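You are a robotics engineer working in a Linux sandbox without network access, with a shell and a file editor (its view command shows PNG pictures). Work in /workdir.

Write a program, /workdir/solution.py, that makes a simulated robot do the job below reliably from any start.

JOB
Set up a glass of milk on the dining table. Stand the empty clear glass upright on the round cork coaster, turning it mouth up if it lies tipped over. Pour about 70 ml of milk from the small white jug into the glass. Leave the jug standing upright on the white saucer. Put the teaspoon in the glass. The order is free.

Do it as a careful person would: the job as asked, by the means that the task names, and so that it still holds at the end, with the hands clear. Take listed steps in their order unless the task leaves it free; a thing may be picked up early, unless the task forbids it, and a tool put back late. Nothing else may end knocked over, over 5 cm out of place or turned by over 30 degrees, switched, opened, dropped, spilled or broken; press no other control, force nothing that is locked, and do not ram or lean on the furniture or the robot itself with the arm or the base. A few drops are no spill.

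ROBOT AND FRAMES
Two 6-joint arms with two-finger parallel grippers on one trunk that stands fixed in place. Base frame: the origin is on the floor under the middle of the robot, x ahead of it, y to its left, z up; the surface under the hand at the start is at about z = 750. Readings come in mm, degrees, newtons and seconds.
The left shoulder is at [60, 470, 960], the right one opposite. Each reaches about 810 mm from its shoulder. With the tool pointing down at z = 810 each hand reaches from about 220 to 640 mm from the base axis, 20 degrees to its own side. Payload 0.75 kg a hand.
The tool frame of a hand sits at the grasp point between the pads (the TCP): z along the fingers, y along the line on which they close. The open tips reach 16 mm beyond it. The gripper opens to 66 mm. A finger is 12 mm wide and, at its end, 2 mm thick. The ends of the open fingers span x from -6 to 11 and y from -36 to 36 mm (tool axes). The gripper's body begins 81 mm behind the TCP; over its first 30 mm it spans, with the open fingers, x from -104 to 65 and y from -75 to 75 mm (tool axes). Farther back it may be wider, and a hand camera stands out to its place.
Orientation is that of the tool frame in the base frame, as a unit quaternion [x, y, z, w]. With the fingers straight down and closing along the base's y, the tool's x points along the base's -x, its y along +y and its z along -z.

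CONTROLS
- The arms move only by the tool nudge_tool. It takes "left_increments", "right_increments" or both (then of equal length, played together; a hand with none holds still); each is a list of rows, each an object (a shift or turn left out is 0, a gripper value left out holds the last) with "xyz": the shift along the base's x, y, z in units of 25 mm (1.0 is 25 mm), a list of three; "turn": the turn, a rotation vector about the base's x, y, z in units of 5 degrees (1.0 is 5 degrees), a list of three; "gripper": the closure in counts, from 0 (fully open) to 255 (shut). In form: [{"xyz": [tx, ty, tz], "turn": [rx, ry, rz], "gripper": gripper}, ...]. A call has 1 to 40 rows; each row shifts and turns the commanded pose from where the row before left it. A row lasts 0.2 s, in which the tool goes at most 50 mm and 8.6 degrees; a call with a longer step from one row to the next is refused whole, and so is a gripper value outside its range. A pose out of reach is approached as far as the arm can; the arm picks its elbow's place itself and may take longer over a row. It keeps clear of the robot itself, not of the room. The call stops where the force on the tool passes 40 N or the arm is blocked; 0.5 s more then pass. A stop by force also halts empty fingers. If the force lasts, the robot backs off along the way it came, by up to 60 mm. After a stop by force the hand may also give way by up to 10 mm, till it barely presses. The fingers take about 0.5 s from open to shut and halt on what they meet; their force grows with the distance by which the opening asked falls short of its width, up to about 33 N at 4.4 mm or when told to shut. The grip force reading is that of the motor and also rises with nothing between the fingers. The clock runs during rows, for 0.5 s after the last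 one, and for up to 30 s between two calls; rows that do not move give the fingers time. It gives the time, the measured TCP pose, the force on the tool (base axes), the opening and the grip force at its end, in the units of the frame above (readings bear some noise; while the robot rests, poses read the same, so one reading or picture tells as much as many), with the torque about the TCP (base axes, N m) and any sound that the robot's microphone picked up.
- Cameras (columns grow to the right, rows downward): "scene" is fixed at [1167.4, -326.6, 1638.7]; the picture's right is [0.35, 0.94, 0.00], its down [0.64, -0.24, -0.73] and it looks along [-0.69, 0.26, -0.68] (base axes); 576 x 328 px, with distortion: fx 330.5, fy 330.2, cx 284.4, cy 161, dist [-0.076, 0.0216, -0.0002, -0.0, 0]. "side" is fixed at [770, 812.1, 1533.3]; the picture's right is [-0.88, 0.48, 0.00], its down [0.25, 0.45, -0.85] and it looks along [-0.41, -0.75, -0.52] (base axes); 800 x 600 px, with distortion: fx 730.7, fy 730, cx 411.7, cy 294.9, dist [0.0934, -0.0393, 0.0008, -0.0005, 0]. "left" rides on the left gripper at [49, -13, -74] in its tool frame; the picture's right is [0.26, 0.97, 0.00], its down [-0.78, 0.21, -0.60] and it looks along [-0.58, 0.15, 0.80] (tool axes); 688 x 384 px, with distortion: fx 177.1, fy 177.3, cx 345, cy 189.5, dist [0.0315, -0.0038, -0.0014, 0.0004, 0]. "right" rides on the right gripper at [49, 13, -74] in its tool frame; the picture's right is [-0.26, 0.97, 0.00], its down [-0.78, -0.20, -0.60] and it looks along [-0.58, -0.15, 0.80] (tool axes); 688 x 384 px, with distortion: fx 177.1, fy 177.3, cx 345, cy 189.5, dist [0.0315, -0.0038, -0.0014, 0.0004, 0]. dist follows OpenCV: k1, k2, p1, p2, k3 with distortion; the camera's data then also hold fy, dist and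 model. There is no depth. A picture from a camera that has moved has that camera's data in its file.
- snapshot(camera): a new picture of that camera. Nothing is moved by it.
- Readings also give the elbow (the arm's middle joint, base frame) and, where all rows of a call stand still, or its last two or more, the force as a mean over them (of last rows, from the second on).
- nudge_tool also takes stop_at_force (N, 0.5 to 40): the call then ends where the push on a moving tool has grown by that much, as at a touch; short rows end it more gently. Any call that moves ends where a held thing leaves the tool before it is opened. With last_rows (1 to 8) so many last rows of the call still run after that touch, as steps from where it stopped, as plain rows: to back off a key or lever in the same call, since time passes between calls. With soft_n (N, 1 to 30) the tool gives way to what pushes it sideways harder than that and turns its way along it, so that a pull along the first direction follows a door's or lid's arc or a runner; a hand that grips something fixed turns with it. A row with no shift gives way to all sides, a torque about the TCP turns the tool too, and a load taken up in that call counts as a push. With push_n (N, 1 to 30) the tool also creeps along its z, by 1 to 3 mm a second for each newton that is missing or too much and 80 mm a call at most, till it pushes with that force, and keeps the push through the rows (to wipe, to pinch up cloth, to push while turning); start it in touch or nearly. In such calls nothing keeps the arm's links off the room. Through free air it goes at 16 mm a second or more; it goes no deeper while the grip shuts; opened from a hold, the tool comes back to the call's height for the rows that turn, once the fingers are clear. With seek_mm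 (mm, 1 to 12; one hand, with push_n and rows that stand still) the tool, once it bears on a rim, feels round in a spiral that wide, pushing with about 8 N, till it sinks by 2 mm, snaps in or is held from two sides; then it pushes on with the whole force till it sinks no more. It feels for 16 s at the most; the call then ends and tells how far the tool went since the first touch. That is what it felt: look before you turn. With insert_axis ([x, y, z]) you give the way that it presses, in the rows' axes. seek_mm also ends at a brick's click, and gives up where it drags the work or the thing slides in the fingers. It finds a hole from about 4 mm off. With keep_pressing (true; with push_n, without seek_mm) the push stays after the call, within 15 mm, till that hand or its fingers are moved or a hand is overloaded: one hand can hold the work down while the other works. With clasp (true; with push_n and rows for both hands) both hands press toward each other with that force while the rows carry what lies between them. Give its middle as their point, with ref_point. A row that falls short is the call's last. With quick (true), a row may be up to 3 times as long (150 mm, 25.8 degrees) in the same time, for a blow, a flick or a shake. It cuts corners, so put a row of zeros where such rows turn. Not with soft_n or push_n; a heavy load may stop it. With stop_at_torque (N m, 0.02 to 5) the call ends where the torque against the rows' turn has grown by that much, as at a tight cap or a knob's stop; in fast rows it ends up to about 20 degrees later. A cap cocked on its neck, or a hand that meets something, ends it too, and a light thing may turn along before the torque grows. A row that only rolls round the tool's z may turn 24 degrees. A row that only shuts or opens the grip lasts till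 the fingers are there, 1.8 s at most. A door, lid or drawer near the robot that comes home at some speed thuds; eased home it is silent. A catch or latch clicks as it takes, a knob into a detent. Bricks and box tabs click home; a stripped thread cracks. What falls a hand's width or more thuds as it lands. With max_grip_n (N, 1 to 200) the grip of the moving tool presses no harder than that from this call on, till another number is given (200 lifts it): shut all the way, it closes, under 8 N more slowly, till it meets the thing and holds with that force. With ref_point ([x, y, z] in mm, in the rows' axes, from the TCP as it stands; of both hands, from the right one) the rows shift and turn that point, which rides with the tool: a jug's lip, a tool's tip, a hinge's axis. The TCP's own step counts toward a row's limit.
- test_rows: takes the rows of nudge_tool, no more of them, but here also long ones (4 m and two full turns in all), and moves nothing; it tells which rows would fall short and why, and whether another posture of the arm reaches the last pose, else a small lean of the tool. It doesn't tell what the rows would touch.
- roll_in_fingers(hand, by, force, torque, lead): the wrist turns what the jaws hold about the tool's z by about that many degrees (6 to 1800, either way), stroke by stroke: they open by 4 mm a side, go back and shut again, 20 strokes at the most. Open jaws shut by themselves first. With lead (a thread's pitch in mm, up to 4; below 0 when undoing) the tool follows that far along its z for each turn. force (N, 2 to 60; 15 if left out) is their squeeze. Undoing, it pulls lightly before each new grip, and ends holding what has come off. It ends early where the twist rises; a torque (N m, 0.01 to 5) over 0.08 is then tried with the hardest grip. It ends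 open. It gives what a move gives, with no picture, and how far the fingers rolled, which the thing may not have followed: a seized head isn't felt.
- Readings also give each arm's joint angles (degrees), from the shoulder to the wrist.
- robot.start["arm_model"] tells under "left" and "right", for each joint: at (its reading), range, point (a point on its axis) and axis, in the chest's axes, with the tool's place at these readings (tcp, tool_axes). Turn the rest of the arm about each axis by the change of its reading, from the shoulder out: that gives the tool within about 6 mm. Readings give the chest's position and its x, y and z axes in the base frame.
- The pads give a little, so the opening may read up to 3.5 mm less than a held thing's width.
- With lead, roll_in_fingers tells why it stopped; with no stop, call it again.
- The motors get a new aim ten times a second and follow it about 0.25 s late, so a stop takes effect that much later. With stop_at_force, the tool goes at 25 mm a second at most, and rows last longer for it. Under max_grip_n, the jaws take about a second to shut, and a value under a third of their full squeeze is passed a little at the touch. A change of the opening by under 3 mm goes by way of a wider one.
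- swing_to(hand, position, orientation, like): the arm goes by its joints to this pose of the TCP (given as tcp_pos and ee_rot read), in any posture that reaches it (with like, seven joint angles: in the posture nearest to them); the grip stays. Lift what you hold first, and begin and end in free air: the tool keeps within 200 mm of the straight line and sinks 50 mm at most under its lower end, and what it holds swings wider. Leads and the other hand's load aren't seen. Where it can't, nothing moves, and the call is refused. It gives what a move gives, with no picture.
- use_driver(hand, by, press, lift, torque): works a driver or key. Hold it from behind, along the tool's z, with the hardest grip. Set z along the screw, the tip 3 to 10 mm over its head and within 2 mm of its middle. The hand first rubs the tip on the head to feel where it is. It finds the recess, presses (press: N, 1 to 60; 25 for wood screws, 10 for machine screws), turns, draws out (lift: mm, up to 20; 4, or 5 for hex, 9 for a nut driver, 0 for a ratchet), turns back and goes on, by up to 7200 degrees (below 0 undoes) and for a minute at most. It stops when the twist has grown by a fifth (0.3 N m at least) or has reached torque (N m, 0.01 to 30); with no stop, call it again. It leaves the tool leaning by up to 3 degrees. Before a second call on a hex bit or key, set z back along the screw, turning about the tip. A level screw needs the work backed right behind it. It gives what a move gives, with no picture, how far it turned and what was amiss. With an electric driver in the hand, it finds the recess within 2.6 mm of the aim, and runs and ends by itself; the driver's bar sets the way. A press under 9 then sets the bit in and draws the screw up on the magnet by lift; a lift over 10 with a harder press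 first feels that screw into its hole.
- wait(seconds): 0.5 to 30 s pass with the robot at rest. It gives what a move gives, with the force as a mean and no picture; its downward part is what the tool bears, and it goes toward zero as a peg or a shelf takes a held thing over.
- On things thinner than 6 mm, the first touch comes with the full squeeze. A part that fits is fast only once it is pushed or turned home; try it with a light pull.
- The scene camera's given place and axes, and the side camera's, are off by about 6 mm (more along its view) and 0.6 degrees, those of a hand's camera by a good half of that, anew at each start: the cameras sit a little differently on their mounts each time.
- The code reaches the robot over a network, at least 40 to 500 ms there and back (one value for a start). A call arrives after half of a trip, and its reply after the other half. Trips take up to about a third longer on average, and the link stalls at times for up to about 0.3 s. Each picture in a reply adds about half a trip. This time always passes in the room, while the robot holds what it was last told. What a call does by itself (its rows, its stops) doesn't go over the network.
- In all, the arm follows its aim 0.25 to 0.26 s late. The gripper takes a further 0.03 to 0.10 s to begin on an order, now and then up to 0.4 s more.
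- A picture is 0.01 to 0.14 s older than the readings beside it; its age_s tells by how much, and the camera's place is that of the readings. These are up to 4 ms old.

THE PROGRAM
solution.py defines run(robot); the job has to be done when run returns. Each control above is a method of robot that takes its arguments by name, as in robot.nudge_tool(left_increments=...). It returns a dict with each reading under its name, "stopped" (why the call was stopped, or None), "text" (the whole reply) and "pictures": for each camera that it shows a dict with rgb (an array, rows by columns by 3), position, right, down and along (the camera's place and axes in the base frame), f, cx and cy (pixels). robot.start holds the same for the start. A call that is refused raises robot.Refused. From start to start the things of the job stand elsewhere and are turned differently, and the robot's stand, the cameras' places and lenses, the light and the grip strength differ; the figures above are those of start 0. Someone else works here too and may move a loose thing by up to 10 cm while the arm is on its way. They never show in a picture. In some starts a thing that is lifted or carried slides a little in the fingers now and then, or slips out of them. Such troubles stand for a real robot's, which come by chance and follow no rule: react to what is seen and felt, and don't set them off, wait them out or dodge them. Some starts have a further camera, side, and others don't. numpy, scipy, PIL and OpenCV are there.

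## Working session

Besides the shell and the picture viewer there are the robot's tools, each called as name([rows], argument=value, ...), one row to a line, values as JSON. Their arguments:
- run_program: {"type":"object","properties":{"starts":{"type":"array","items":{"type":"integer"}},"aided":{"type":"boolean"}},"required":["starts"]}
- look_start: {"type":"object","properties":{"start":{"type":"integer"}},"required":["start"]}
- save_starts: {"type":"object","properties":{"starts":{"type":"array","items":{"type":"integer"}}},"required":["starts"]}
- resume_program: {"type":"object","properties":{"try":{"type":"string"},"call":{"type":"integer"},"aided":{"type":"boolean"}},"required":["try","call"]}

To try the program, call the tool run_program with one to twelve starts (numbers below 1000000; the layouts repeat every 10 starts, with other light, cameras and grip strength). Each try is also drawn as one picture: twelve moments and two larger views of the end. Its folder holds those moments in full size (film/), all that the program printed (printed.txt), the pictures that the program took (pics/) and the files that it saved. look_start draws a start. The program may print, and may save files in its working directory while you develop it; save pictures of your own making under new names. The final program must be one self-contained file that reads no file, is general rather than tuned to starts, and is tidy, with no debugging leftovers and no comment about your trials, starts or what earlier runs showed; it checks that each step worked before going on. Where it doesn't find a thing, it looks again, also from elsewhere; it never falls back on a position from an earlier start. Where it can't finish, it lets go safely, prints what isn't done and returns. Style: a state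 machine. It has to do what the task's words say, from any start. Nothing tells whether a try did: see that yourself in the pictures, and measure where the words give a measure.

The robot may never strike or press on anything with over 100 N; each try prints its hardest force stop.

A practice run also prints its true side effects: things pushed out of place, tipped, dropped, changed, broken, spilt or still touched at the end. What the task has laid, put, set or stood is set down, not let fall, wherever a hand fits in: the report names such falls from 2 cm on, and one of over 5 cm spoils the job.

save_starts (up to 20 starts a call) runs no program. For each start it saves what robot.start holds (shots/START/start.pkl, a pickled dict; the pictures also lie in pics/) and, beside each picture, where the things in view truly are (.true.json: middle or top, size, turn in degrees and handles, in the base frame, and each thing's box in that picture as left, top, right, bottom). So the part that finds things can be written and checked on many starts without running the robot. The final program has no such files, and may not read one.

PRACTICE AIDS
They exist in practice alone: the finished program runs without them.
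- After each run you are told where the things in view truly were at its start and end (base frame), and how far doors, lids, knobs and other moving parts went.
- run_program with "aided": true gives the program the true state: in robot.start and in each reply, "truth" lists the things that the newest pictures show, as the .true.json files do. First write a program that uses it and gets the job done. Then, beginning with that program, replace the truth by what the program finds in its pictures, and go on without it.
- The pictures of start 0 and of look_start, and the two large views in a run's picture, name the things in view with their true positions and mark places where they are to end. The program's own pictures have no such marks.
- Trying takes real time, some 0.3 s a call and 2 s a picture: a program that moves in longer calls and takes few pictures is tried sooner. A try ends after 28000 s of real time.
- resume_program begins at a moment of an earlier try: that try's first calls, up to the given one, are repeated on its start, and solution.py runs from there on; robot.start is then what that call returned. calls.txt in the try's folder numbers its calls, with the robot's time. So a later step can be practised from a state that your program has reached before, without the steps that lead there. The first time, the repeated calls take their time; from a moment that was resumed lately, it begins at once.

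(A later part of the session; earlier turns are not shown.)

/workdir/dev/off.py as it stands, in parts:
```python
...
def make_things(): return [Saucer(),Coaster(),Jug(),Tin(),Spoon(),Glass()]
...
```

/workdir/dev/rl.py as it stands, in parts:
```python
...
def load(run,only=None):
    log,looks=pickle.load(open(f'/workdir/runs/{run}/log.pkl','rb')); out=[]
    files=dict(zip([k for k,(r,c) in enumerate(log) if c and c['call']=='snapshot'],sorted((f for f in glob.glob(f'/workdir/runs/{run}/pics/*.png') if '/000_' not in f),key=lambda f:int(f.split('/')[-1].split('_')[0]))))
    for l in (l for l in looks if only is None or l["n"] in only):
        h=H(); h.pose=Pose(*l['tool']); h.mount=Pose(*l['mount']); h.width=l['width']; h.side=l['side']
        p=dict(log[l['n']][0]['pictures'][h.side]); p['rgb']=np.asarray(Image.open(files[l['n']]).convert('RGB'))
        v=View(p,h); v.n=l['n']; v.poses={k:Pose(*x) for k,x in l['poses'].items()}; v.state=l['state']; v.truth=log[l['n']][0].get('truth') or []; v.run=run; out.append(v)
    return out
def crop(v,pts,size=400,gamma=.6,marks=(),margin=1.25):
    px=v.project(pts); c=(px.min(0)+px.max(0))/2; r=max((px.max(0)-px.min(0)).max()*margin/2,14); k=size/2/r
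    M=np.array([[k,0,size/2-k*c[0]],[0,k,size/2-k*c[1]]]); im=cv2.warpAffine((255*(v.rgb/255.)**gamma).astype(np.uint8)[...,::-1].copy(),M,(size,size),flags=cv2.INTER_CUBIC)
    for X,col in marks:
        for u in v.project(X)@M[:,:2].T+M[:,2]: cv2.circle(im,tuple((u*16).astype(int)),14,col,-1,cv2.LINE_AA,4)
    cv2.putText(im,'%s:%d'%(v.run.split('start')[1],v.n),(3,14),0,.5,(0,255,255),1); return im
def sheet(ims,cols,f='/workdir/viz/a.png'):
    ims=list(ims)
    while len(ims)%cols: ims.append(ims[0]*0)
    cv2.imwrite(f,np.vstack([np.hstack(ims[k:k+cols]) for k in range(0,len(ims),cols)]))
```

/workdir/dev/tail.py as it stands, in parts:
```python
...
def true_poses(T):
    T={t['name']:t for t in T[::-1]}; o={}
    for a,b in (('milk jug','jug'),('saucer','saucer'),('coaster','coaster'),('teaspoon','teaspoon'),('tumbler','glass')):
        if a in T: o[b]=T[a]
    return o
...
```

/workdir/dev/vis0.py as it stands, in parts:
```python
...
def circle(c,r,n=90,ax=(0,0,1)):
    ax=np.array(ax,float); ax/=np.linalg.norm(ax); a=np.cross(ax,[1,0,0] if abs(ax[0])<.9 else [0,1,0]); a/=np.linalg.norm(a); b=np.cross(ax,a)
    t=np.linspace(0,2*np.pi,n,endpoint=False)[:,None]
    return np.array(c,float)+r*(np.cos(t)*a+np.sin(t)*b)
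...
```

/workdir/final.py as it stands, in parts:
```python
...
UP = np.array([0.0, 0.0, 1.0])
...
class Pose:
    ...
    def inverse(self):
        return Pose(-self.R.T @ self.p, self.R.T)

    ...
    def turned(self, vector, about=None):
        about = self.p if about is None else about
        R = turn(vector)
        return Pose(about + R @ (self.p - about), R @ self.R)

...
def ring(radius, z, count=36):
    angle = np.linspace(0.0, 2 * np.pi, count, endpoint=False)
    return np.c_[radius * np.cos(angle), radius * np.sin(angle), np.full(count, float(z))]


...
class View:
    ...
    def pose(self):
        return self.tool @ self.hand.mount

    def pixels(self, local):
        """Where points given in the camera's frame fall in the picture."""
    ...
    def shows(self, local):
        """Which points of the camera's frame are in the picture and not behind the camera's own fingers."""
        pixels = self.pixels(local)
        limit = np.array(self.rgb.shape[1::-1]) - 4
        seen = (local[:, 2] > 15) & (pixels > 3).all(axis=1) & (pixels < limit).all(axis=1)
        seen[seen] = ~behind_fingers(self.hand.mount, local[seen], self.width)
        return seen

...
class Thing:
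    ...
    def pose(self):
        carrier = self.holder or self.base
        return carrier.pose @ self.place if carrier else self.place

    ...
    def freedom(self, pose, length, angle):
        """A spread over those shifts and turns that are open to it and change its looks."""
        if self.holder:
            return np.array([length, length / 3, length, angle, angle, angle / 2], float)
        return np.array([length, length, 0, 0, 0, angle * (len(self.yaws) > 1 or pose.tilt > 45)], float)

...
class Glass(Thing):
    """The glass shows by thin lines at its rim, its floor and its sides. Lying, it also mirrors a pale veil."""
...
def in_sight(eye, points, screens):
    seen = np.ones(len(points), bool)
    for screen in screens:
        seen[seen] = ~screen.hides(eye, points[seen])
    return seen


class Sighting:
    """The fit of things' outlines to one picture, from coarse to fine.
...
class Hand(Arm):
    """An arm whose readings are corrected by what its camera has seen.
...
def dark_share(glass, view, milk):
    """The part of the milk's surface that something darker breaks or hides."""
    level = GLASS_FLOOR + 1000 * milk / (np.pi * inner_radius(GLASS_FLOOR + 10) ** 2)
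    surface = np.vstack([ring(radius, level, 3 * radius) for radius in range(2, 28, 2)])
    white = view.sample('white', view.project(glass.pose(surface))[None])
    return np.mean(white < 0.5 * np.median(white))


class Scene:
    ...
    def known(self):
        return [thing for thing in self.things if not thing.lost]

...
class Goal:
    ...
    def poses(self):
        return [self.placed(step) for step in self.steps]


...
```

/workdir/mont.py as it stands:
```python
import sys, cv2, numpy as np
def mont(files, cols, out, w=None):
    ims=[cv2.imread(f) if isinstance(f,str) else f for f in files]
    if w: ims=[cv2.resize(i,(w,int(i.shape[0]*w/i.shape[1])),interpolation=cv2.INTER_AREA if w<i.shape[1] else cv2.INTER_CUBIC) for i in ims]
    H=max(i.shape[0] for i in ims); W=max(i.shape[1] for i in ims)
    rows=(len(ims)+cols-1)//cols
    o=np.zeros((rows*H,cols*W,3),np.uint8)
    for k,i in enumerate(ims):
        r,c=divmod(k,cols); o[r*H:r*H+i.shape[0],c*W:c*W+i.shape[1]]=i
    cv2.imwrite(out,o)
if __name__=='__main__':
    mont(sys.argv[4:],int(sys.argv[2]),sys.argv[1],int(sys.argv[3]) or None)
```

```bash
cd /workdir && d=$(ls -d runs/017*87*); grep -n "" $d/notes.txt | sed -n '/\[6[0-9][0-9] /,$p' | cut -c1-200 | head -120
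```

```text
276:[602 780s]   look l w65.9 3/0.2 coast OUT(1,1,0) tea t 25:0.22 teasp*r6 OUT(3,-1,-1 t0/12) glass 112:0.51(0,0,0)
277:[604 785s]   look r w8.3 0/0.0 coast 13:0.90(1,1,0) teasp*r6 OUT(1,-2,-1 t31/20) glass 45:0.54(0,0,0)
278:[606 788s]   look r w8.3 0/0.0 teasp*r6 OUT(0,-0,1 t62/53)
279:[608 792s]   look r w8.2 0/0.0 teasp*r6 OUT(1,-1,2 t72/73)
280:[608 792s] == dip
281:[613 796s]   look l w65.9 1/0.0 coast OUT(1,1,0) tea t OUT teasp*r6 OUT(-1,-1,1 t72/74) glass 111:0.55(0,0,0)
282:[614 796s]   look r w8.2 0/0.0 teasp*r6 OUT(-0,-1,2 t72/74)
283:[623 805s]   look l w65.9 0/0.1 coast OUT(1,1,0) tea t 20:0.29 teasp*r6 OUT(-0,-2,2 t72/74) glass 103:0.41(0,0,0)
284:[630 812s] STOP stopped in row 1 (right hand): the held thing left the tool; the commanded pose is now the measured one [[1.0, 2.5, -1.0], [1.6, 1.6, 0.1]]
285:[630 812s] PRINT Setback: the right arm was stopped: stopped in row 1 (right hand): the held thing left the tool; the commanded pose is now the measured one.
286:[630 812s] == recover
287:[632 817s] == seek
288:[637 836s]   look l w65.9 1/0.2 sauce 18:1.00(5,-1,0) coast 27:0.71(1,1,0) tea t 70:0.52 glass 95:0.43(-4,2,0)
289:[639 838s]   look l w65.9 2/0.2 sauce 10:1.00(6,-1,0) coast 28:0.77(1,0,0) tea t 26:0.30 glass 98:0.50(-4,2,0)
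290:[642 847s]   look l w65.9 2/0.2 glass 33:0.41(-5,2,0)
291:[644 851s]   look l w65.9 2/0.2 sauce 27:1.00(5,-1,0) coast OUT(0,0,0) jug 10:0.87(1,0,0) tea t OUT glass 84:0.55(-5,2,0)
292:[644 851s] found 4
293:[644 851s] == survey
294:[648 862s]   look r w66.0 1/0.2 sauce 33:1.00(5,-1,0) coast 34:0.89(0,0,0) tea t 55:0.39 glass 72:0.75(-5,2,0)
295:[650 863s]   look r w66.0 2/0.1 sauce 31:1.00(5,-1,0) coast 35:0.93(0,1,0) tea t 63:0.57 glass 136:0.56(-5,2,0)
296:[652 866s]   look r w66.0 1/0.1 coast 24:0.84(0,1,0) tea t 69:0.53 glass 73:0.64(0,0,0)
297:[654 868s]   look r w66.0 1/0.2 sauce 50:1.00(5,-1,0) jug 45:1.00(1,1,0) tea t 78:0.97
298:[656 872s]   look r w66.0 1/0.0 sauce 72:1.00(5,-1,0) jug 50:0.97(1,0,0) tea t 76:0.57
299:[658 874s]   look r w66.0 0/0.0 tea t 67:0.61
300:[662 881s]   look l w65.9 0/0.2 sauce 26:1.00(5,-1,0) coast 61:0.70(0,0,0) jug 37:0.96(1,0,0) tea t 22:0.47 glass 62:0.54(-5,1,0)
301:[664 883s]   look l w65.9 1/0.1 sauce 26:1.00(5,-1,0) coast 41:0.68(0,0,0) jug 29:1.00(1,0,0) tea t 68:0.81 glass 68:0.62(-5,1,0)
302:[666 885s]   look l w65.9 1/0.2 sauce 33:1.00(5,-1,0) coast 74:0.74(0,0,0) jug 41:0.97(1,0,0) tea t 37:0.37 glass 73:0.52(-5,1,0)
303:[668 888s]   look l w65.9 1/0.1 coast 51:1.00(0,0,0) tea t 19:-0.03 glass 11:0.17(0,0,0)
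304:[670 893s]   look l w65.9 0/0.0 coast 16:0.43(0,0,0) glass 35:0.44(0,0,0)
305:[672 895s]   look l w65.9 2/0.2 coast 29:0.82(0,0,0) glass 87:0.61(0,0,0)
306:[672 895s] found 12 sauce [ 657. -284.  767.] y-0 t0; coast [252. 133. 753.] y0 t0; jug [ 664. -301.  806.] y-38 t0; tea t [603. -98. 808.] y91 t0; glass [250. 130. 802.] y90 t0;
307:[672 895s] == seek
308:[675 902s]   look l w65.9 1/0.2 sauce 10:1.00(5,-1,0) coast 21:0.75(0,0,0) glass 38:0.38(-5,1,0)
309:[677 905s]   look l w65.9 2/0.2 coast 17:0.54(0,0,0) tea t 32:0.39 glass 48:0.59(0,0,0)
310:[680 910s]   look l w65.9 0/0.2 sauce 18:0.57(5,-1,0) coast OUT(0,0,0) jug 14:0.35(1,0,0) tea t 46:0.46 glass 50:0.56(-5,1,0)
311:[682 914s]   look l w65.9 1/0.1 coast 35:0.52(0,0,0) glass 122:0.31(0,0,0)
312:[682 914s] found 4
313:[682 914s] == survey
314:[686 925s]   look r w66.0 1/0.1 sauce 38:1.00(5,-1,0) jug 11:1.00(1,0,0) tea t 63:0.36
315:[688 927s]   look r w66.0 1/0.0 sauce 41:1.00(5,-1,0) jug 22:1.00(1,0,0) tea t 74:0.44
316:[690 929s]   look r w66.0 0/0.1 sauce 19:1.00(5,-1,0) tea t 62:0.58
317:[691 932s]    force right 33 [39.3, 42.5, 0.0, 41.0, -9.1, 97.4, 93.6]
318:[692 932s]   look r w66.0 1/0.4 sauce 43:1.00(5,-1,0) jug 52:1.00(1,0,0) tea t 134:0.69
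319:[694 936s]   look r w66.0 1/0.1 sauce 94:1.00(5,-1,0) jug 51:1.00(1,0,0) tea t 84:0.60
320:[696 938s]   look r w66.0 1/0.1 sauce 25:1.00(5,-1,0) coast 23:0.77(0,0,0) jug 13:1.00(1,0,0) tea t 57:0.79 glass 48:0.40(-5,1,0)
321:[700 946s]   look l w65.9 1/0.1 sauce 19:0.93(5,-1,0) tea t 84:0.41
322:[702 948s]   look l w65.9 1/0.3 sauce 22:1.00(5,-1,0) coast 38:0.93(0,0,0) jug 45:1.00(1,0,0) tea t 12:0.67 glass 57:0.48(-5,1,0)
323:[704 950s]   look l w65.9 0/0.0 tea t 58:0.82
324:[706 954s]   look l w65.9 2/0.3 sauce 24:1.00(5,-1,0) jug 15:1.00(1,0,0) tea t 54:0.83
325:[708 958s]   look l w65.9 2/0.2 coast 20:0.93(0,0,0) glass 56:0.30(0,0,0)
326:[710 961s]   look l w65.9 3/0.2 coast 23:0.94(-0,-0,0) glass 86:0.38(0,0,0)
327:[710 961s] found 12 sauce [ 657. -284.  767.] y-0 t0; coast [252. 133. 753.] y0 t0; jug [ 664. -301.  806.] y-38 t0; tea t [603. -99. 808.] y91 t0; glass [249. 130. 802.] y90 t0;
328:[710 961s] == seek
329:[713 969s]   look l w65.9 1/0.5 coast 26:0.70(-0,-0,0) glass 137:0.57(0,0,0)
330:[715 972s]   look l w65.9 1/0.3 coast 40:0.77(-0,-0,0) glass 175:0.70(0,0,0)
331:[717 976s]   look l w65.9 0/0.0 coast 10:0.09(-0,-0,0)
332:[719 979s]   look l w65.9 1/0.2 coast 20:0.54(-0,-0,0) glass 110:0.67(0,0,0)
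333:[719 979s] found 4
334:[719 979s] == survey
335:[723 989s]   look r w66.0 1/0.2 sauce 33:1.00(5,-1,0) jug 27:1.00(1,0,0) tea t 87:0.63
336:[725 991s]   look r w66.0 1/0.2 sauce 25:1.00(5,-1,0) jug 16:1.00(1,0,0) tea t 124:0.75
337:[727 993s]   look r w66.0 1/0.1 sauce 40:1.00(5,-1,0) jug 29:0.96(1,0,0)
338:[729 996s]   look r w66.0 1/0.1 sauce 59:1.00(5,-1,0) jug 71:0.98(1,0,0)
339:[731 1000s]   look r w66.0 2/0.3 sauce 64:1.00(5,-1,0) jug 51:0.92(1,0,0) tea t 101:0.78
340:[733 1002s]   look r w66.0 1/0.1 sauce 25:1.00(5,-1,0) jug 40:1.00(1,0,0)
341:[737 1008s]   look l w65.9 2/0.2 sauce 15:1.00(5,-1,0) coast 49:0.84(-0,-0,0) jug 27:1.00(1,0,0) tea t 46:0.58 glass 88:0.67(-5,1,0)
342:[739 1010s]   look l w65.9 2/0.2 sauce 11:1.00(5,-1,0) coast 44:0.62(-0,-0,0) jug 27:0.90(1,0,0) tea t 46:0.60 glass 90:0.52(-5,1,0)
343:[741 1013s]   look l w65.9 1/0.3 sauce 17:0.39(5,-1,0) coast 77:0.86(-0,-0,0) jug 21:0.94(1,0,0) tea t 24:0.40 glass 127:0.75(-5,1,0)
344:[743 1016s]   look l w65.9 2/0.3 tea t 52:0.68
345:[745 1020s]   look l w65.9 1/0.2 sauce 12:1.00(5,-1,0) coast 15:0.57(-0,-0,0) tea t 44:0.53 glass 50:0.51(-5,1,0)
346:[747 1023s]   look l w65.9 2/0.1 sauce 13:1.00(5,-1,0) coast 15:0.83(-0,-0,0) tea t 27:0.71 glass 65:0.72(-5,1,0)
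347:[747 1023s] found 12 sauce [ 657. -284.  767.] y-0 t0; coast [252. 133. 753.] y0 t0; jug [ 664. -301.  806.] y-38 t0; tea t [603. -98. 808.] y91 t0; glass [249. 130. 802.] y90 t0;
348:[747 1023s] PRINT Not found: teaspoon.
349:[747 1023s] == give_up
350:[747 1023s] == recover
351:[747 1023s] == recover
352:[747 1023s] == recover
353:[747 1023s] == finish
354:[749 1027s] PRINT Not done: the teaspoon in the glass. The glass holds 68 ml.
```

```bash
cd /workdir && cut -c1-420 runs/018_start1/printed.txt | head -30; ls runs/018_start1; python - <<'E'
import pickle
L,_=pickle.load(open('runs/017_start87/log.pkl','rb'))
print(L[213][0]['text'][:1500])
E
```

```text
{'stopped': None, 'text': 'every row is in reach', 'every row is in reach': '', 'truth': [{'name': 'tumbler', 'centre': [479.0, -86.0, 788.0], 'size': [80.0, 78.0, 92.0], 'yaw': 82.0, 'tilt': 87, 'foot_top_z': [734.0, 841.0]}, {'name': 'coaster', 'top': [339.0, 80.0, 756.0], 'size': [80.0, 80.0], 'yaw': 164.0}, {'name': 'milk jug', 'centre': [319.0, -188.0, 800.0], 'size': [115.0, 75.0, 100.0], 'yaw': 7.0, 'tilt': 0,
{'stopped': None, 'text': 'every row is in reach', 'every row is in reach': '', 'truth': [{'name': 'tumbler', 'centre': [479.0, -86.0, 788.0], 'size': [80.0, 78.0, 92.0], 'yaw': 82.0, 'tilt': 87, 'foot_top_z': [734.0, 841.0]}, {'name': 'coaster', 'top': [339.0, 80.0, 756.0], 'size': [80.0, 80.0], 'yaw': 164.0}, {'name': 'milk jug', 'centre': [319.0, -188.0, 800.0], 'size': [115.0, 75.0, 100.0], 'yaw': 7.0, 'tilt': 0,
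calls.txt
film
film.png
map.txt
pics
printed.txt
solution.py
time_s: 295.1
left_tcp_pos: [303.4, 436.7, 1075.9]
left_ee_rot: [0.27, 0.962, 0.038, -0.001]
left_wrist_force: [5.9, -2.1, -0.3]
left_ft_torque: [-0.11, -0.12, -0.07]
left_gripper_width: 65.9
left_grasp_force: 0.1
left_joint angles: [11.3, -21.6, 0.0, 108.9, -4.3, 92.6, -20.2]
left_elbow: [8.0, 480.8, 1260.2]
right_tcp_pos: [203.8, -425.5, 900.9]
right_ee_rot: [-0.141, 0.958, -0.024, 0.248]
right_wrist_force: [2.7, 6.7, 2.1]
right_ft_torque: [-0.29, 0.14, -0.13]
right_gripper_width: 66.0
right_grasp_force: 0.0
right_joint angles: [39.6, -58.0, 0.0, 166.2, -22.0, 50.2, 33.7]
right_elbow: [-111.7, -613.5, 1171.9]
right hand out of reach, approached as far as the arm can: row 22 (row 22: the arm would meet the robot's body; short by 6.0 mm and 3.0 degrees)
right joints allow a turn about the tool's z of: [30.0, 0.0]
chest position: [0.0, -0.1, 960.0]
chest axes: [[1.0, 0.0, 0.0], [0.0, 1.0, 0.0], [0.0, 0.0, 1.0]]
```

```bash
cd /workdir && cat dev/kin.py; cat dev/t24.py; cat dev/off.py
```

```text
"""planner-only test: ideal arms, perfect sight"""
exec(open('/workdir/dev/off.py').read())
LAY=[((403,176),(371,-311,88),(626,-424),(454,-15,-138),(445,-113)),((339,80),(319,-188,7),(542,-344),(466,147,-60),(479,-86)),((304,41),(399,-157,133),(651,-286),(441,163,112),(482,-103)),
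((298,-36),(463,-225,91),(627,-268),(563,28,136),(479,-86)),((313,-30),(311,-177,97),(536,-406),(443,161,-173),(479,-86)),((368,-33),(377,-324,1),(576,-279),(632,109,-177),(474,-131)),
((338,3),(362,-296,108),(543,-270),(578,70,74),(479,-86)),((251,135),(412,-349,-83),(652,-283),(635,123,157),(479,-86)),((319,170),(319,-273,-84),(664,-396),(473,184,81),(479,-86)),((367,-23),(309,-271,-12),(498,-466),(571,181,-78),(479,-86))]
START=pickle.load(open('/workdir/runs/010_start40/log.pkl','rb'))[0][1]
class R(Fake):
    def wait(s,seconds): pass
def ideal_run(h,path,grip=None,**o):
    h.q=h.wanted=np.array(path[-1]); h.reading=h.forward(h.q); h.rows=getattr(h,'rows',0)+len(path); h.minq3=min(getattr(h,'minq3',99),min(q[2] for q in path))
Arm.run=ideal_run; Arm.settle=lambda h,*a,**k:0
def grip(h,o,**k): h.width=max(o,4)
Arm.grip=grip
Scene.look=lambda s,h,**k:(None,s.known())
def press(h,height,*a): h.run([h.solve(h.target.shifted(-height()*UP))])
Moves.press_down=staticmethod(press)
_attach=Scene.attach
def attach(s,t,h,g): _attach(s,t,h,g); t.place=JOB.pick.grasp.held.turned(RNG.normal(0,1,3)*[3,2,3]*(t is not s.spoon),FINGER_TIP).shifted([0,0,abs(RNG.normal(0,2))*(t is not s.spoon)])
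Scene.attach=attach
RNG=np.random.default_rng(0); dark_share=lambda *a:1
Scene.find=lambda *a:None
_lay=Scene.lay
def lay(s,t,p,*a): _lay(s,t,p.nudged(RNG.normal(0,1,6)*[3,3,0,0,0,3]) if t.holder else p,*a)
Scene.lay=lay
def milk_in(g,v):
    global MILK
    MILK=max(MILK,(JOB.scene.jug.pose.tilt-55)*5.4); return MILK
def trial(n,move=None,verbose=True):
    global JOB,MILK
    MILK=0; JOB=job=Job(R(START)); s=job.scene; c,j,sa,sp,g=LAY[n]
    P={s.coaster:Pose([*c,750]),s.jug:Pose(np.r_[j[:2],750]-18.1*towards(j[2]),rot_z(j[2])),s.saucer:Pose([*sa,750]),s.spoon:Pose([*sp[:2],750],rot_z(sp[2])),s.glass:lying(g,180),s.tin:Pose([600,-100,750])}
    for t in P: s.lay(t,P[t])
    if move: move(s)
    for h in s.hands: h.aligned=True; h.run([h.solve(post(h,*PARKING))])
    state=job.decide; out=[]; t0=time.time(); sb=0
    while state:
        name=state.__name__
        try:
            for h in s.hands: h.minq3=99
            if name in('finish','inspect'): ok=s.glass_is_placed() and s.jug_is_placed() and s.spoon.base and s.poured; break
            state=state()
            if name=='take': p=job.pick; tip=p.grasp.tool(FINGER_TIP); out.append('\n   %s %s e%.0f %s q3 %.0f'%(p.hand.side[0],p.thing.name,p.ease,'x%.0f c%.0f'%(tip[0],p.grasp.cost) if p.thing is s.spoon else 'b%.0f'%heading(tip),p.hand.minq3))
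            if name in('deliver','put_down') and job.goal: g=job.goal; out.append('-> %s %s y%d'%(g.kind,g.base.name if g.base else g.poses[-1].p[:2].astype(int),g.yaw))
            if name in('set_down','pour','dip'): out.append('q3 %.0f'%job.worker.minq3)
        except Setback as e:
            out.append('\n   !! %s: %s'%(name,e)); sb+=1; state=job.recover if sb<3 else job.finish
    if verbose or not ok or sb: print(n,'OK' if ok else 'FAILED','%.0fs'%(time.time()-t0),*out,flush=True)
    return ok,sb,job.picks
if __name__=='__main__':
    for n in map(int,sys.argv[1:] or range(10)): trial(n)
exec(open('/workdir/dev/rl.py').read())
log,looks=pickle.load(open('/workdir/runs/016_start77/log.pkl','rb'))
job=Job(Fake(log[0][0])); s=job.scene; h=s.hands[0]; v=load('016_start77',[255])[0]; v.hand=h; h.mount=Pose(*looks[0]['mount']); 
s.lay(s.tin,Pose([600,-100,750]))
for h2 in s.hands: h2.q=h2.wanted=h2.solve(post(h2,*PARKING))
for sx in ((626,-424),(542,-344),(651,-286),(664,-396),(498,-466),(543,-270)):
    s.lay(s.saucer,Pose([*sx,750])); out=[]
    for yaw in (0,90,165):
        s.lay(s.jug,Pose([*sx,756],rot_z(yaw)))
        for pose in job.planner.viewpoints(h,s.jug.centre):
            v.tool=pose; v.width=66
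            g=Sighting(v,{s.jug:s.jug.pose},np.zeros((12,12)),s.known())
            out.append('%d/%.2f'%(g.count[s.jug],g.shown[s.jug])+('' if yaw else '(%d,%d,r%d)'%(180-pose.tilt,heading(pose.R[:,2]),job.planner.room(h,h.solve(pose),66))))
    print(sx,*out)
for pt in ((251,135),(300,-30),(340,-190),(480,-80),(560,30),(635,123),(700,0),(400,-350),(450,160)):
    h=min(s.hands,key=lambda h:apart(h.shoulder,pt)); print(pt,h.side,[(round(180-p.tilt),round(heading(p.R[:,2])),round(p.p[2]),round(job.planner.room(h,h.solve(p),66))) for p in job.planner.viewpoints(h,np.r_[pt,750])])
import sys; sys.path[:0]=['/workdir/dev','/workdir']
import glob,pickle,time
for f in sorted(glob.glob('/workdir/src/[a-y]_*.py')): exec(compile(open(f).read(),f,'exec'))
from vis0 import up,dots,pics
from mont import mont
np.set_printoptions(suppress=True,linewidth=220,precision=2)
class Fake:
    Refused=RuntimeError
    def __init__(s,start): s.start=start
    def snapshot(s,camera): return {'pictures':{camera:s.next}}
def lying(c,hd):
    R=rot_z(hd)@rot_y(90-np.degrees(np.arctan((GLASS_RIM-GLASS_FOOT)/92))); p=np.array([c[0],c[1],0.])-46*R[:,2]; p[2]=750+GLASS_FOOT*abs(R[2,0]); return Pose(p,R)
def true_poses(T):
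    T={t['name']:t for t in T[::-1]}; o={}
    if 'milk jug' in T: j=T['milk jug']; o['jug']=Pose(np.r_[j['centre'][:2],j['centre'][2]-50]-18.1*towards(j['yaw']),rot_z(j['yaw']))
    for n in('saucer','coaster'):
        if n in T: o[n]=Pose(np.r_[T[n]['top'][:2],750])
    if 'teaspoon' in T: t=T['teaspoon']; o['teaspoon']=Pose(np.r_[t['centre'][:2],750],rot_z(t['yaw']))
    if 'lid' in T: o['tea tin']=Pose(np.r_[T['lid']['centre'][:2],750],rot_z(T['lid']['yaw']))
    if 'tumbler' in T: g=T['tumbler']; o['glass']=lying(g['centre'],180) if g['tilt']>45 else Pose(np.r_[g['centre'][:2],g['centre'][2]-46])
    return o
def make_things(): return [Saucer(),Coaster(),Jug(),Tin(),Spoon(),Glass()]
def overlay(view,things,k=2,gamma=.7):
    im=up(view.rgb,k,gamma)
    for t in things:
        if t.place is None: continue
        rel=view.pose.inverse()@t.pose
        for X,N,line,_ in t.marks(view,rel):
            if len(X): c=rel(X); dots(im,view.pixels(c[view.shows(c)]),k,(0,0,255) if line=='rough' else (0,255,0),.7)
    return im
```

```bash
cd /workdir && cat runs/018_start1/solution.py | tail -40; grep -o "'text': \"[^\"]*\"" runs/018_start1/printed.txt | cut -c1-400 | head; tail -n +3 runs/018_start1/printed.txt | cut -c1-300 | head -60
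```

```text
        return self.finish

    def finish(self):
        """Draws the hands back and tells how things stand."""
        for hand in self.scene.hands * 2:
            with contextlib.suppress(*FAULTS):
                self.withdraw(hand)
                self.park(hand)
        scene = self.scene
        steps = {'the glass on the coaster': scene.glass_is_placed(),
                 f'about {MILK_WANTED:.0f} ml of milk in the glass': abs(scene.milk - MILK_WANTED) < 12,
                 'the jug on the saucer': scene.jug_is_placed(), 'the teaspoon in the glass': scene.spoon.base}
        left = [step for step, done in steps.items() if not done]
        print('Not done: ' + '; '.join(left) + '.' if left else 'Done.', f'The glass holds {scene.milk:.0f} ml.')


def run(robot):
    Job(robot).run()


def run(robot):
    import time
    h=Arm(robot,'right')
    def test(qs):
        poses=[h.aim]+[h.forward(np.array(q,float)) for q in qs]
        rows=[{'xyz':(a.twist_to(b)[:3]/25).tolist(),'turn':(a.twist_to(b)[3:]/5).tolist()} for a,b in zip(poses,poses[1:])]
        try: r=robot.test_rows(right_increments=rows)
        except robot.Refused as e: print('REFUSED',e); return
        print({k:v for k,v in r.items() if k!='pictures'})
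    test(np.linspace(h.q,[20,20,100,0,60,0],12))
    test(list(np.linspace(h.q,[75,-27,165,-83,50,129],18))+list(np.linspace([75,-27,165,-83,50,129],[40,-65,166,-22,50,33],10))+list(np.linspace([40,-65,166,-22,50,33],[0,0,130,10,40,0],10)))
    out=open('map.txt','w')
    for q3 in (135,145,150,155,160):
        res=[]
        for q2 in (-70,-50,-30,-10,10):
            bad=0
            for q1,q4,q5 in ((0,0,20),(40,0,60),(40,0,110),(80,-60,50),(110,-90,90)):
                qs=np.linspace(h.q,[q1,q2,q3,q4,q5,0],30); poses=[h.aim]+[h.forward(q) for q in qs]
                rows=[{'xyz':(a.twist_to(b)[:3]/25).tolist(),'turn':(a.twist_to(b)[3:]/5).tolist()} for a,b in zip(poses,poses[1:])]
                t=robot.test_rows(right_increments=rows)['text']; print(q1,q2,q3,q4,q5,repr(t),file=out)
```

```bash
cd /workdir && grep -v "every row" runs/018_start1/map.txt | cut -c1-330 | head -30
```

```text
40 10 135 0 60 "right hand would fall short: row 30 (row 30: the arm would meet the robot's body; short by 4.0 mm and 0.0 degrees; no clear posture reaches the last pose from here; it does with the tool turned by [14.0, -2.0, -5.0] degrees about the base axes)"
40 -70 145 0 110 "right hand would fall short: row 30 (row 30: the arm would meet the robot's body; short by 12.0 mm and 1.0 degrees; no clear posture reaches the last pose from here; it does with the tool turned by [19.0, -23.0, 0.0] degrees about the base axes)"
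40 -50 145 0 110 "right hand would fall short: row 30 (row 30: the arm would meet the robot's body; short by 13.0 mm and 1.0 degrees; no clear posture reaches the last pose from here)"
40 -30 145 0 110 "right hand would fall short: row 30 (row 30: the arm would meet the robot's body; short by 15.0 mm and 2.0 degrees; no clear posture reaches the last pose from here)"
40 -10 145 0 110 "right hand would fall short: row 29, 30 (row 29: the arm would meet the robot's body; short by 3.0 mm and 1.0 degrees; no clear posture reaches the last pose from here)"
40 10 145 0 60 "right hand would fall short: row 26, 27, 28, 29, 30 (row 26: the arm would meet the robot's body; short by 12.0 mm and 1.0 degrees; no clear posture reaches the last pose from here)"
40 10 145 0 110 "right hand would fall short: row 29, 30 (row 29: the arm would meet the robot's body; short by 10.0 mm and 2.0 degrees; no clear posture reaches the last pose from here)"
80 10 145 -60 50 "right hand would fall short: row 29, 30 (row 29: the arm would meet the robot's body; short by 13.0 mm and 5.0 degrees; no clear posture reaches the last pose from here; it does with the tool turned by [-13.0, 21.0, -17.0] degrees about the base axes)"
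40 -70 150 0 110 "right hand would fall short: row 28, 29, 30 (row 28: the arm would meet the robot's body; short by 5.0 mm and 0.0 degrees; no clear posture reaches the last pose from here)"
40 -50 150 0 110 "right hand would fall short: row 28, 29, 30 (row 28: the arm would meet the robot's body; short by 7.0 mm and 1.0 degrees; no clear posture reaches the last pose from here)"
40 -30 150 0 110 "right hand would fall short: row 28, 29, 30 (row 28: the arm would meet the robot's body; short by 10.0 mm and 1.0 degrees; no clear posture reaches the last pose from here)"
40 -10 150 0 110 "right hand would fall short: row 28, 29, 30 (row 28: the arm would meet the robot's body; short by 12.0 mm and 2.0 degrees; no clear posture reaches the last pose from here)"
40 10 150 0 60 "right hand would fall short: row 25, 26, 27, 28, 29, 30 (row 25: the arm would meet the robot's body; short by 18.0 mm and 2.0 degrees; no clear posture reaches the last pose from here)"
40 10 150 0 110 "right hand would fall short: row 28, 29, 30 (row 28: the arm would meet the robot's body; short by 16.0 mm and 3.0 degrees; no clear posture reaches the last pose from here)"
80 10 150 -60 50 "right hand would fall short: row 28, 29, 30 (row 28: the arm would meet the robot's body; short by 16.0 mm and 6.0 degrees; no clear posture reaches the last pose from here)"
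40 -70 155 0 110 "right hand would fall short: row 27, 28, 29, 30 (row 27: the arm would meet the robot's body; short by 11.0 mm and 1.0 degrees; no clear posture reaches the last pose from here)"
40 -50 155 0 110 "right hand would fall short: row 27, 28, 29, 30 (row 27: the arm would meet the robot's body; short by 14.0 mm and 2.0 degrees; no clear posture reaches the last pose from here)"
40 -30 155 0 110 "right hand would fall short: row 27, 28, 29, 30 (row 27: the arm would meet the robot's body; short by 17.0 mm and 2.0 degrees; no clear posture reaches the last pose from here)"
40 -10 155 0 60 "right hand would fall short: row 29, 30 (row 29: the arm would meet the robot's body; short by 19.0 mm and 2.0 degrees; no clear posture reaches the last pose from here)"
40 -10 155 0 110 "right hand would fall short: row 26, 27, 28, 29, 30 (row 26: the arm would meet the robot's body; short by 3.0 mm and 1.0 degrees; no clear posture reaches the last pose from here)"
40 10 155 0 60 "right hand would fall short: row 24, 25, 26, 27, 28, 29 (row 24: the arm would meet the robot's body; short by 22.0 mm and 2.0 degrees; no clear posture reaches the last pose from here)"
40 10 155 0 110 "right hand would fall short: row 26, 27, 28, 29, 30 (row 26: the arm would meet the robot's body; short by 6.0 mm and 1.0 degrees; no clear posture reaches the last pose from here)"
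80 10 155 -60 50 "right hand would fall short: row 27, 28, 29, 30 (row 27: the arm would meet the robot's body; short by 15.0 mm and 6.0 degrees; no clear posture reaches the last pose from here)"
40 -70 160 0 110 "right hand would fall short: row 26, 27, 28, 29, 30 (row 26: the arm would meet the robot's body; short by 18.0 mm and 1.0 degrees; no clear posture reaches the last pose from here)"
40 -50 160 0 110 "right hand would fall short: row 26, 27, 28, 29, 30 (row 26: the arm would meet the robot's body; short by 20.0 mm and 2.0 degrees; no clear posture reaches the last pose from here)"
40 -30 160 0 60 "right hand would fall short: row 29, 30 (row 29: the arm would meet the robot's body; short by 18.0 mm and 1.0 degrees; no clear posture reaches the last pose from here)"
40 -30 160 0 110 "right hand would fall short: row 25, 26, 27, 28, 29, 30 (row 25: the arm would meet the robot's body; short by 5.0 mm and 1.0 degrees; no clear posture reaches the last pose from here)"
40 -10 160 0 60 "right hand would fall short: row 27, 28, 29, 30 (row 27: the arm would meet the robot's body; short by 19.0 mm and 2.0 degrees; no clear posture reaches the last pose from here)"
40 -10 160 0 110 "right hand would fall short: row 25, 26, 27, 28, 29, 30 (row 25: the arm would meet the robot's body; short by 7.0 mm and 1.0 degrees; no clear posture reaches the last pose from here)"
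0 10 160 0 20 "right hand would fall short: row 29, 30 (row 29: the arm would meet the robot's body; short by 17.0 mm and 0.0 degrees; no clear posture reaches the last pose from here; it does with the tool turned by [-21.0, 21.0, 4.0] degrees about the base axes)"
```

```bash
cd /workdir && sed -n '/\[1[7-9][0-9] /,/\[26[0-9] /p' runs/017_start87/notes.txt | cut -c1-220 | head -70
```

```text
[176 236s]    pressed: height 8.6 -> -2.0 in 7
[178 238s]   look r w29.2 1/0.1 sauce 35:1.00(5,-1,0) jug 344:0.97(-2,-2,0) tea t 35:0.70
[181 241s]   look r w29.2 0/0.1 sauce 33:1.00(5,-1,0) jug 239:0.97(-2,-1,0) tea t 35:0.70 glass 24:0.62(-3,1,0)
[181 241s] == take right jug ease 25 cost 1 tip [21.2 19.1 72.1] [ 14.8  21.  105.8   7.6  57.2 -39.9]
[184 245s]   look r w29.2 1/0.1 sauce 26:1.00(5,-1,0) jug 239:0.98(-2,-1,0) tea t 44:0.73
[187 247s]   look r w29.2 0/0.0 sauce 28:1.00(5,-1,0) jug 239:0.97(-2,-1,0) tea t 43:0.64
[189 248s]   look r w29.2 0/0.0 sauce 27:1.00(5,-1,0) jug 257:0.98(-2,-1,0) tea t 39:0.63
[194 252s]   look r w29.2 1/0.0 sauce 27:1.00(5,-1,0) jug 280:0.97(-2,-1,0) tea t 40:0.68
[197 256s]   look r w5.7 0/0.1 jug*r27 308:0.96(-2,-2,0 t0/0) glass 53:0.75(-4,1,0)
[200 259s]   look r w4.9 1/0.1 coast 20:0.68(3,5,0) jug*r27 305:0.94(-1,-8,1 t5/5) glass 74:0.65(-1,-6,0)
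[200 259s] == deliver
[200 259s]    goal pour glass 330 q [ 77.9  50.8  67.8 -69.  101.8  -8.9] reach 27
[203 268s]   look l w65.9 3/0.4 sauce 59:1.00(5,-2,0) jug*r27 OUT(-5,-1,-2 t5/5) glass 164:0.38(-3,1,0)
[204 270s] STOP stopped in row 9 (right hand): the held thing left the tool; the commanded pose is now the measured one [[-5.7, 2.6, 0.5], [11.6, 6.4, 0.1]]
[204 270s] PRINT Setback: the right arm was stopped: stopped in row 9 (right hand): the held thing left the tool; the commanded pose is now the measured one.
[204 270s] == recover
[206 274s] == seek
[210 287s]   look r w66.0 2/0.1 sauce 67:0.98(6,-2,0) tea t 31:0.45
[212 289s]   look r w66.0 2/0.4 sauce 51:0.34(5,-2,0) tea t 41:0.56 teasp 62:0.56(-6,2,0) glass 50:0.95(-3,1,0)
[215 298s]   look r w66.0 1/0.1 sauce 55:0.60(5,-2,0)
[217 301s]   look r w66.0 0/0.1 sauce 52:1.00(5,-2,0) tea t OUT teasp 22:0.35(-6,2,0)
[217 301s] found 4 jug [ 419. -329.  800.] y-71 t0;
[217 301s] == take right jug ease 25 cost 1 tip [21.2 19.1 72.1] [ 18.1  23.1 102.2   7.4  59.1 -45.1]
[218 309s] STOP stopped in row 19 (right hand): the force on the tool passed its limit at 59 N (the readings are from after the stop); the commanded pose is now the measured one [[2.7, -1.4, 1.7], [11.6, 6.7, 6.1]]
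[218 309s] PRINT Setback: the right arm was stopped: stopped in row 19 (right hand): the force on the tool passed its limit at 59 N (the readings are from after the stop); the commanded pose is now the measured one.
[218 309s] == recover
[218 309s] == take right jug ease 25 cost 1 tip [21.2 19.1 72.1] [ 18.1  23.1 102.2   7.4  59.1 -45.1]
[220 312s]   look r w66.0 2/0.5 sauce 10:1.00(5,-2,0) jug 294:0.32(-15,-6,0) tea t 88:0.47 teasp 33:0.80(-5,2,0)
[223 316s]   look r w28.9 1/0.4 sauce 30:1.00(5,-2,0) jug 245:0.37(-14,-6,0) tea t 34:0.62 glass 82:0.67(-3,1,0)
[226 318s]   look r w28.9 0/0.2 sauce 32:1.00(5,-2,0) jug 263:0.37(-14,-6,0) tea t 35:0.59 glass 64:0.74(-3,1,0)
[233 324s]   look r w28.9 1/0.1 sauce 32:1.00(5,-2,0) jug 281:0.37(-14,-6,0) tea t 35:0.63 glass 50:0.84(-3,1,0)
[234 327s] PRINT Setback: the fingers met the jug too early.
[234 327s] == recover
[236 330s] == take right jug ease 25 cost 1 tip [21.2 19.1 72.1] [ 18.   22.9 102.6   8.3  57.7 -29.5]
[238 331s]   look r w29.2 1/0.2 sauce 30:1.00(5,-2,0) jug 240:0.35(-13,-6,0) tea t 35:0.63 glass 77:0.59(-3,1,0)
[241 334s]   look r w29.2 0/0.1 sauce 29:1.00(5,-2,0) jug 241:0.37(-14,-6,0) tea t 35:0.63 glass 73:0.73(-3,1,0)
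[244 336s]   look r w29.2 1/0.0 sauce 31:1.00(5,-2,0) jug 264:0.35(-14,-6,0) tea t 35:0.63 glass 62:0.69(-3,1,0)
[249 340s]   look r w29.2 1/0.0 sauce 32:1.00(5,-2,0) jug 284:0.37(-14,-6,0) tea t 36:0.53 glass 50:0.84(-3,1,0)
[250 343s] PRINT Setback: the fingers met the jug too early.
[250 343s] == recover
[252 346s] == take right jug ease 25 cost 1 tip [ 21.2 -19.1  72.1] [ 20.1  13.5 118.2   6.4  44.6  57.4]
[254 350s]   look r w28.9 1/0.3 sauce 14:1.00(5,-2,0) jug 260:0.46(-13,-5,0) tea t 69:0.49
[257 353s]   look r w28.9 0/0.0 sauce 11:1.00(5,-2,0) jug 259:0.44(-13,-5,0) tea t 71:0.52
[259 354s]   look r w28.9 0/0.1 jug 282:0.41(-13,-5,0) tea t 63:0.65
[264 358s]   look r w28.9 0/0.1 jug 303:0.38(-13,-5,0) tea t 49:0.60
```

```bash
cd /workdir && cat > dev/t25.py <<'E'
exec(open('/workdir/dev/rl.py').read())
for v in load('017_start87',[220,223,233,254,264]):
    T=make_things(); known=[]
    for t in T:
        if t.name in v.poses: t.place=v.poses[t.name]; t.lost=False; known.append(t)
    jug=T[2]; out=[]
    for a in (0,-20,20,-40,40):
        prior=np.diag(np.r_[Hand.PASSING,jug.freedom(jug.pose,9,12)]**2)
        g=Sighting(v,{jug:jug.pose.turned(a*UP)},prior,known)
        out.append('%d: %d/%.2f y%.0f'%(a,g.count[jug],g.support[jug],g.pose(jug).yaw))
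    print(v.n,'est %.0f'%jug.pose.yaw,'true',true_poses(v.truth)['jug'].yaw,*out,sep=' | ')
E
python dev/t25.py
cat > dev/t26.py <<'E'
exec(open('/workdir/dev/rl.py').read())
import re
res=[]
for run in sys.argv[1:]:
    txt=open(f'/workdir/runs/{run}/notes.txt').read()
    m=re.findall(r'\[(\d+) \d+s\]    tilt \S+ milk (\S+)',txt); n0,milk=int(m[-1][0]),float(m[-1][1])
    log,looks=pickle.load(open(f'/workdir/runs/{run}/log.pkl','rb'))
    dip=int(re.findall(r'\[(\d+) \d+s\] == dip',txt)[0]); last=int(re.findall(r'\[(\d+) \d+s\] == (?:inspect|seek)',txt)[-1])
    last=min(last,632) if run.endswith('87') else last
    o={0:[],1:[]}
    for v in load(run,[l['n'] for l in looks if n0<l['n']<dip-8 or l['n']>last]):
        if 'glass' not in v.poses: continue
        T=make_things(); known=[]
        for t in T:
            if t.name in v.poses: t.place=v.poses[t.name]; known.append(t)
        g=T[5]; pts=g.pose(ring(27,32,12))
        d=np.linalg.norm(g.centre-v.pose.p)
        if not v.shows(v.pose.inverse()(pts)).all() or d>330 or not in_sight(v.pose.p,pts,[T[2],T[3]]).all(): continue
        o[int(v.n>last)].append('%.3f@%d'%(dark_share(g,v,milk),d))
    print(run,'without:',*o[0],'\n    with:',*o[1],flush=True)
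E
python dev/t26.py 017_start72 017_start76 017_start77 017_start78 017_start80 017_start81 017_start82 017_start83 017_start84 017_start85 017_start87 017_start89
```

```text
220 | est -87 | true | -46.0 | 0: 290/0.31 y-88 | -20: 284/0.33 y-101 | 20: 261/0.95 y-46 | -40: 259/0.33 y-109 | 40: 261/0.95 y-46
223 | est -87 | true | -46.0 | 0: 244/0.41 y-92 | -20: 263/0.39 y-110 | 20: 251/0.94 y-46 | -40: 243/0.43 y-120 | 40: 251/0.94 y-46
233 | est -87 | true | -46.0 | 0: 294/0.37 y-91 | -20: 297/0.37 y-106 | 20: 291/0.93 y-46 | -40: 288/0.39 y-109 | 40: 291/0.93 y-46
254 | est -87 | true | -49.00000000000001 | 0: 231/0.63 y-65 | -20: 249/0.44 y-96 | 20: 209/1.00 y-49 | -40: 250/0.37 y-129 | 40: 209/1.00 y-48
264 | est -87 | true | -49.00000000000001 | 0: 297/0.42 y-89 | -20: 276/0.43 y-98 | 20: 245/1.00 y-48 | -40: 289/0.36 y-128 | 40: 245/1.00 y-48
017_start72 without: 0.000@195 0.000@189 0.005@170 0.086@125 0.082@124 0.082@124 0.066@123 0.088@123 0.086@124 0.081@123 0.081@123 0.000@200 0.004@243 0.040@246 
    with: 0.159@311
017_start76 without: 
    with:
017_start77 without: 0.088@176 0.070@185 0.000@186 
    with: 0.059@290
017_start78 without: 0.093@202 0.090@202 0.104@178 0.093@209 0.064@230 0.062@235 
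    with: 0.132@307
017_start80 without: 0.095@193 0.090@198 0.099@174 0.081@206 0.000@277 0.000@284 
    with: 0.264@323
017_start81 without: 0.097@189 0.071@186 0.082@165 0.048@190 0.037@237 0.035@233 
    with: 0.132@301
017_start82 without: 0.000@187 0.000@182 0.000@199 0.002@241 0.027@246 0.073@225 0.060@241 0.020@181 0.022@175 
    with: 0.077@309
017_start83 without: 0.097@317 0.011@210 0.004@215 0.013@210 0.020@208 0.002@244 
    with: 0.139@316
017_start84 without: 0.000@293 0.000@235 
    with:
017_start85 without: 
    with:
017_start87 without: 0.086@193 0.077@190 0.099@168 0.097@156 0.057@192 0.000@288 
    with: 0.038@279 0.117@286 0.187@290 0.178@302 0.093@264 0.073@325 0.121@266 0.101@237 0.174@267
017_start89 without: 0.000@194 0.000@191 0.000@169 0.062@124 0.070@123 0.064@123 0.066@123 0.071@123 0.068@123 0.070@123 0.000@204 
    with:
```

```bash
cd /workdir && cat > dev/t27.py <<'E'
exec(open('/workdir/dev/rl.py').read())
import re
ims=[]
for run in sorted(glob.glob('/workdir/runs/01[67]_*')):
    run=run.split('/')[-1]; txt=open(f'/workdir/runs/{run}/notes.txt').read()
    m=re.findall(r'\[(\d+) \d+s\]    tilt \S+ milk (\S+)',txt); d=re.findall(r'\[(\d+) \d+s\] == dip',txt)
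    if not m or not d: continue
    milk=float(m[-1][1]); dip=int(d[-1])
    log,looks=pickle.load(open(f'/workdir/runs/{run}/log.pkl','rb'))
    L=[l for l in looks if l['n']>dip and l['state']=='dip']; side=L[0]['side']; o=[]
    V=load(run,[l['n'] for l in L if l['side']==side])
    for v in V:
        g=Glass(); g.place=v.poses['glass']; o.append('%.3f'%dark_share(g,v,milk))
    print(run,*o,'d%.0f'%np.linalg.norm(g.centre-v.pose.p),flush=True)
    if run<'017': continue
    for v in V[0],V[-1]: ims.append(crop(v,g.pose(g.corners),250))
sheet(ims,6)
E
python dev/t27.py
```

```text
016_start48 0.000 0.000 0.222 0.200 d232
016_start57 0.000 0.000 0.093 0.027 d270
016_start70 0.000 0.000 0.205 0.223 d307
016_start71 0.000 0.000 0.148 0.099 d236
016_start73 0.000 0.000 0.125 0.216 d239
016_start74 0.000 0.000 0.161 0.163 d234
016_start75 0.000 0.000 0.156 0.190 d228
016_start79 0.000 0.000 0.132 0.132 0.097 d233
017_start72 0.000 0.000 0.161 0.145 d245
017_start76 0.000 0.000 0.123 0.143 d231
017_start77 0.000 0.000 0.229 0.198 d246
017_start78 0.000 0.000 0.209 0.223 d242
017_start80 0.000 0.000 0.163 0.159 d388
017_start81 0.000 0.000 0.141 0.104 d232
017_start82 0.000 0.000 0.148 0.112 d239
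017_start83 0.000 0.000 0.233 0.130 d239
017_start84 0.000 0.000 0.185 0.145 d233
017_start85 0.000 0.000 0.147 0.137 d229
017_start87 0.300 0.304 d241
017_start89 0.000 0.000 0.141 0.130 d233
```

View /workdir/viz/a.png

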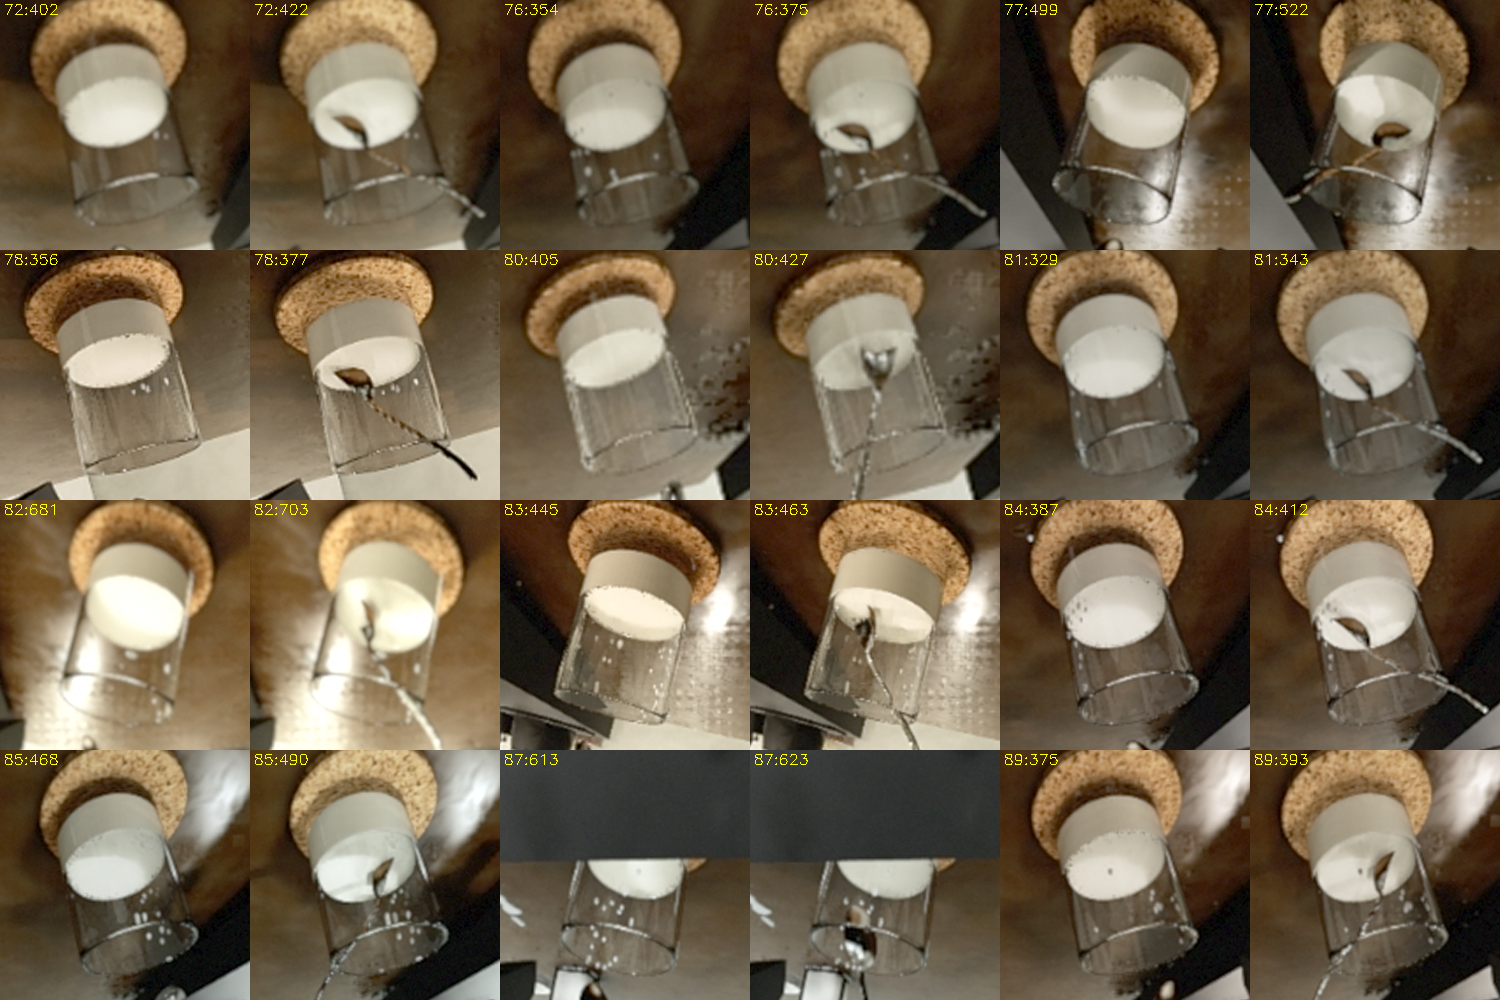

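```bash
cd /workdir && cat > dev/t28.py <<'E'
exec(open('/workdir/dev/rl.py').read())
ims=[]
for run,ns in (('017_start87',[613,680,662]),('017_start78',[356])):
  for v in load(run,ns):
    im=up(v.rgb,1,.5) if 0 else cv2.resize((255*(v.rgb/255.)**.5).astype(np.uint8)[...,::-1].copy(),None,fx=1,fy=1)
    for X,col in ((np.linspace([195,-600,805],[195,600,805],200),(0,0,255)),(np.linspace([195,-600,750],[195,600,750],200),(0,255,0))):
        c=v.pose.inverse()(X); 
        for u in v.pixels(c[c[:,2]>15]): cv2.circle(im,tuple(u.astype(int)),1,col,-1)
    print(v.n,v.pose.p); ims.append(im)
sheet(ims,2)
E
python dev/t28.py
```

```text
613 [ 60.41 214.54 925.27]
662 [ 201.42  188.68 1210.58]
680 [137.01 349.98 899.03]
356 [267.17 -60.75 882.84]
```

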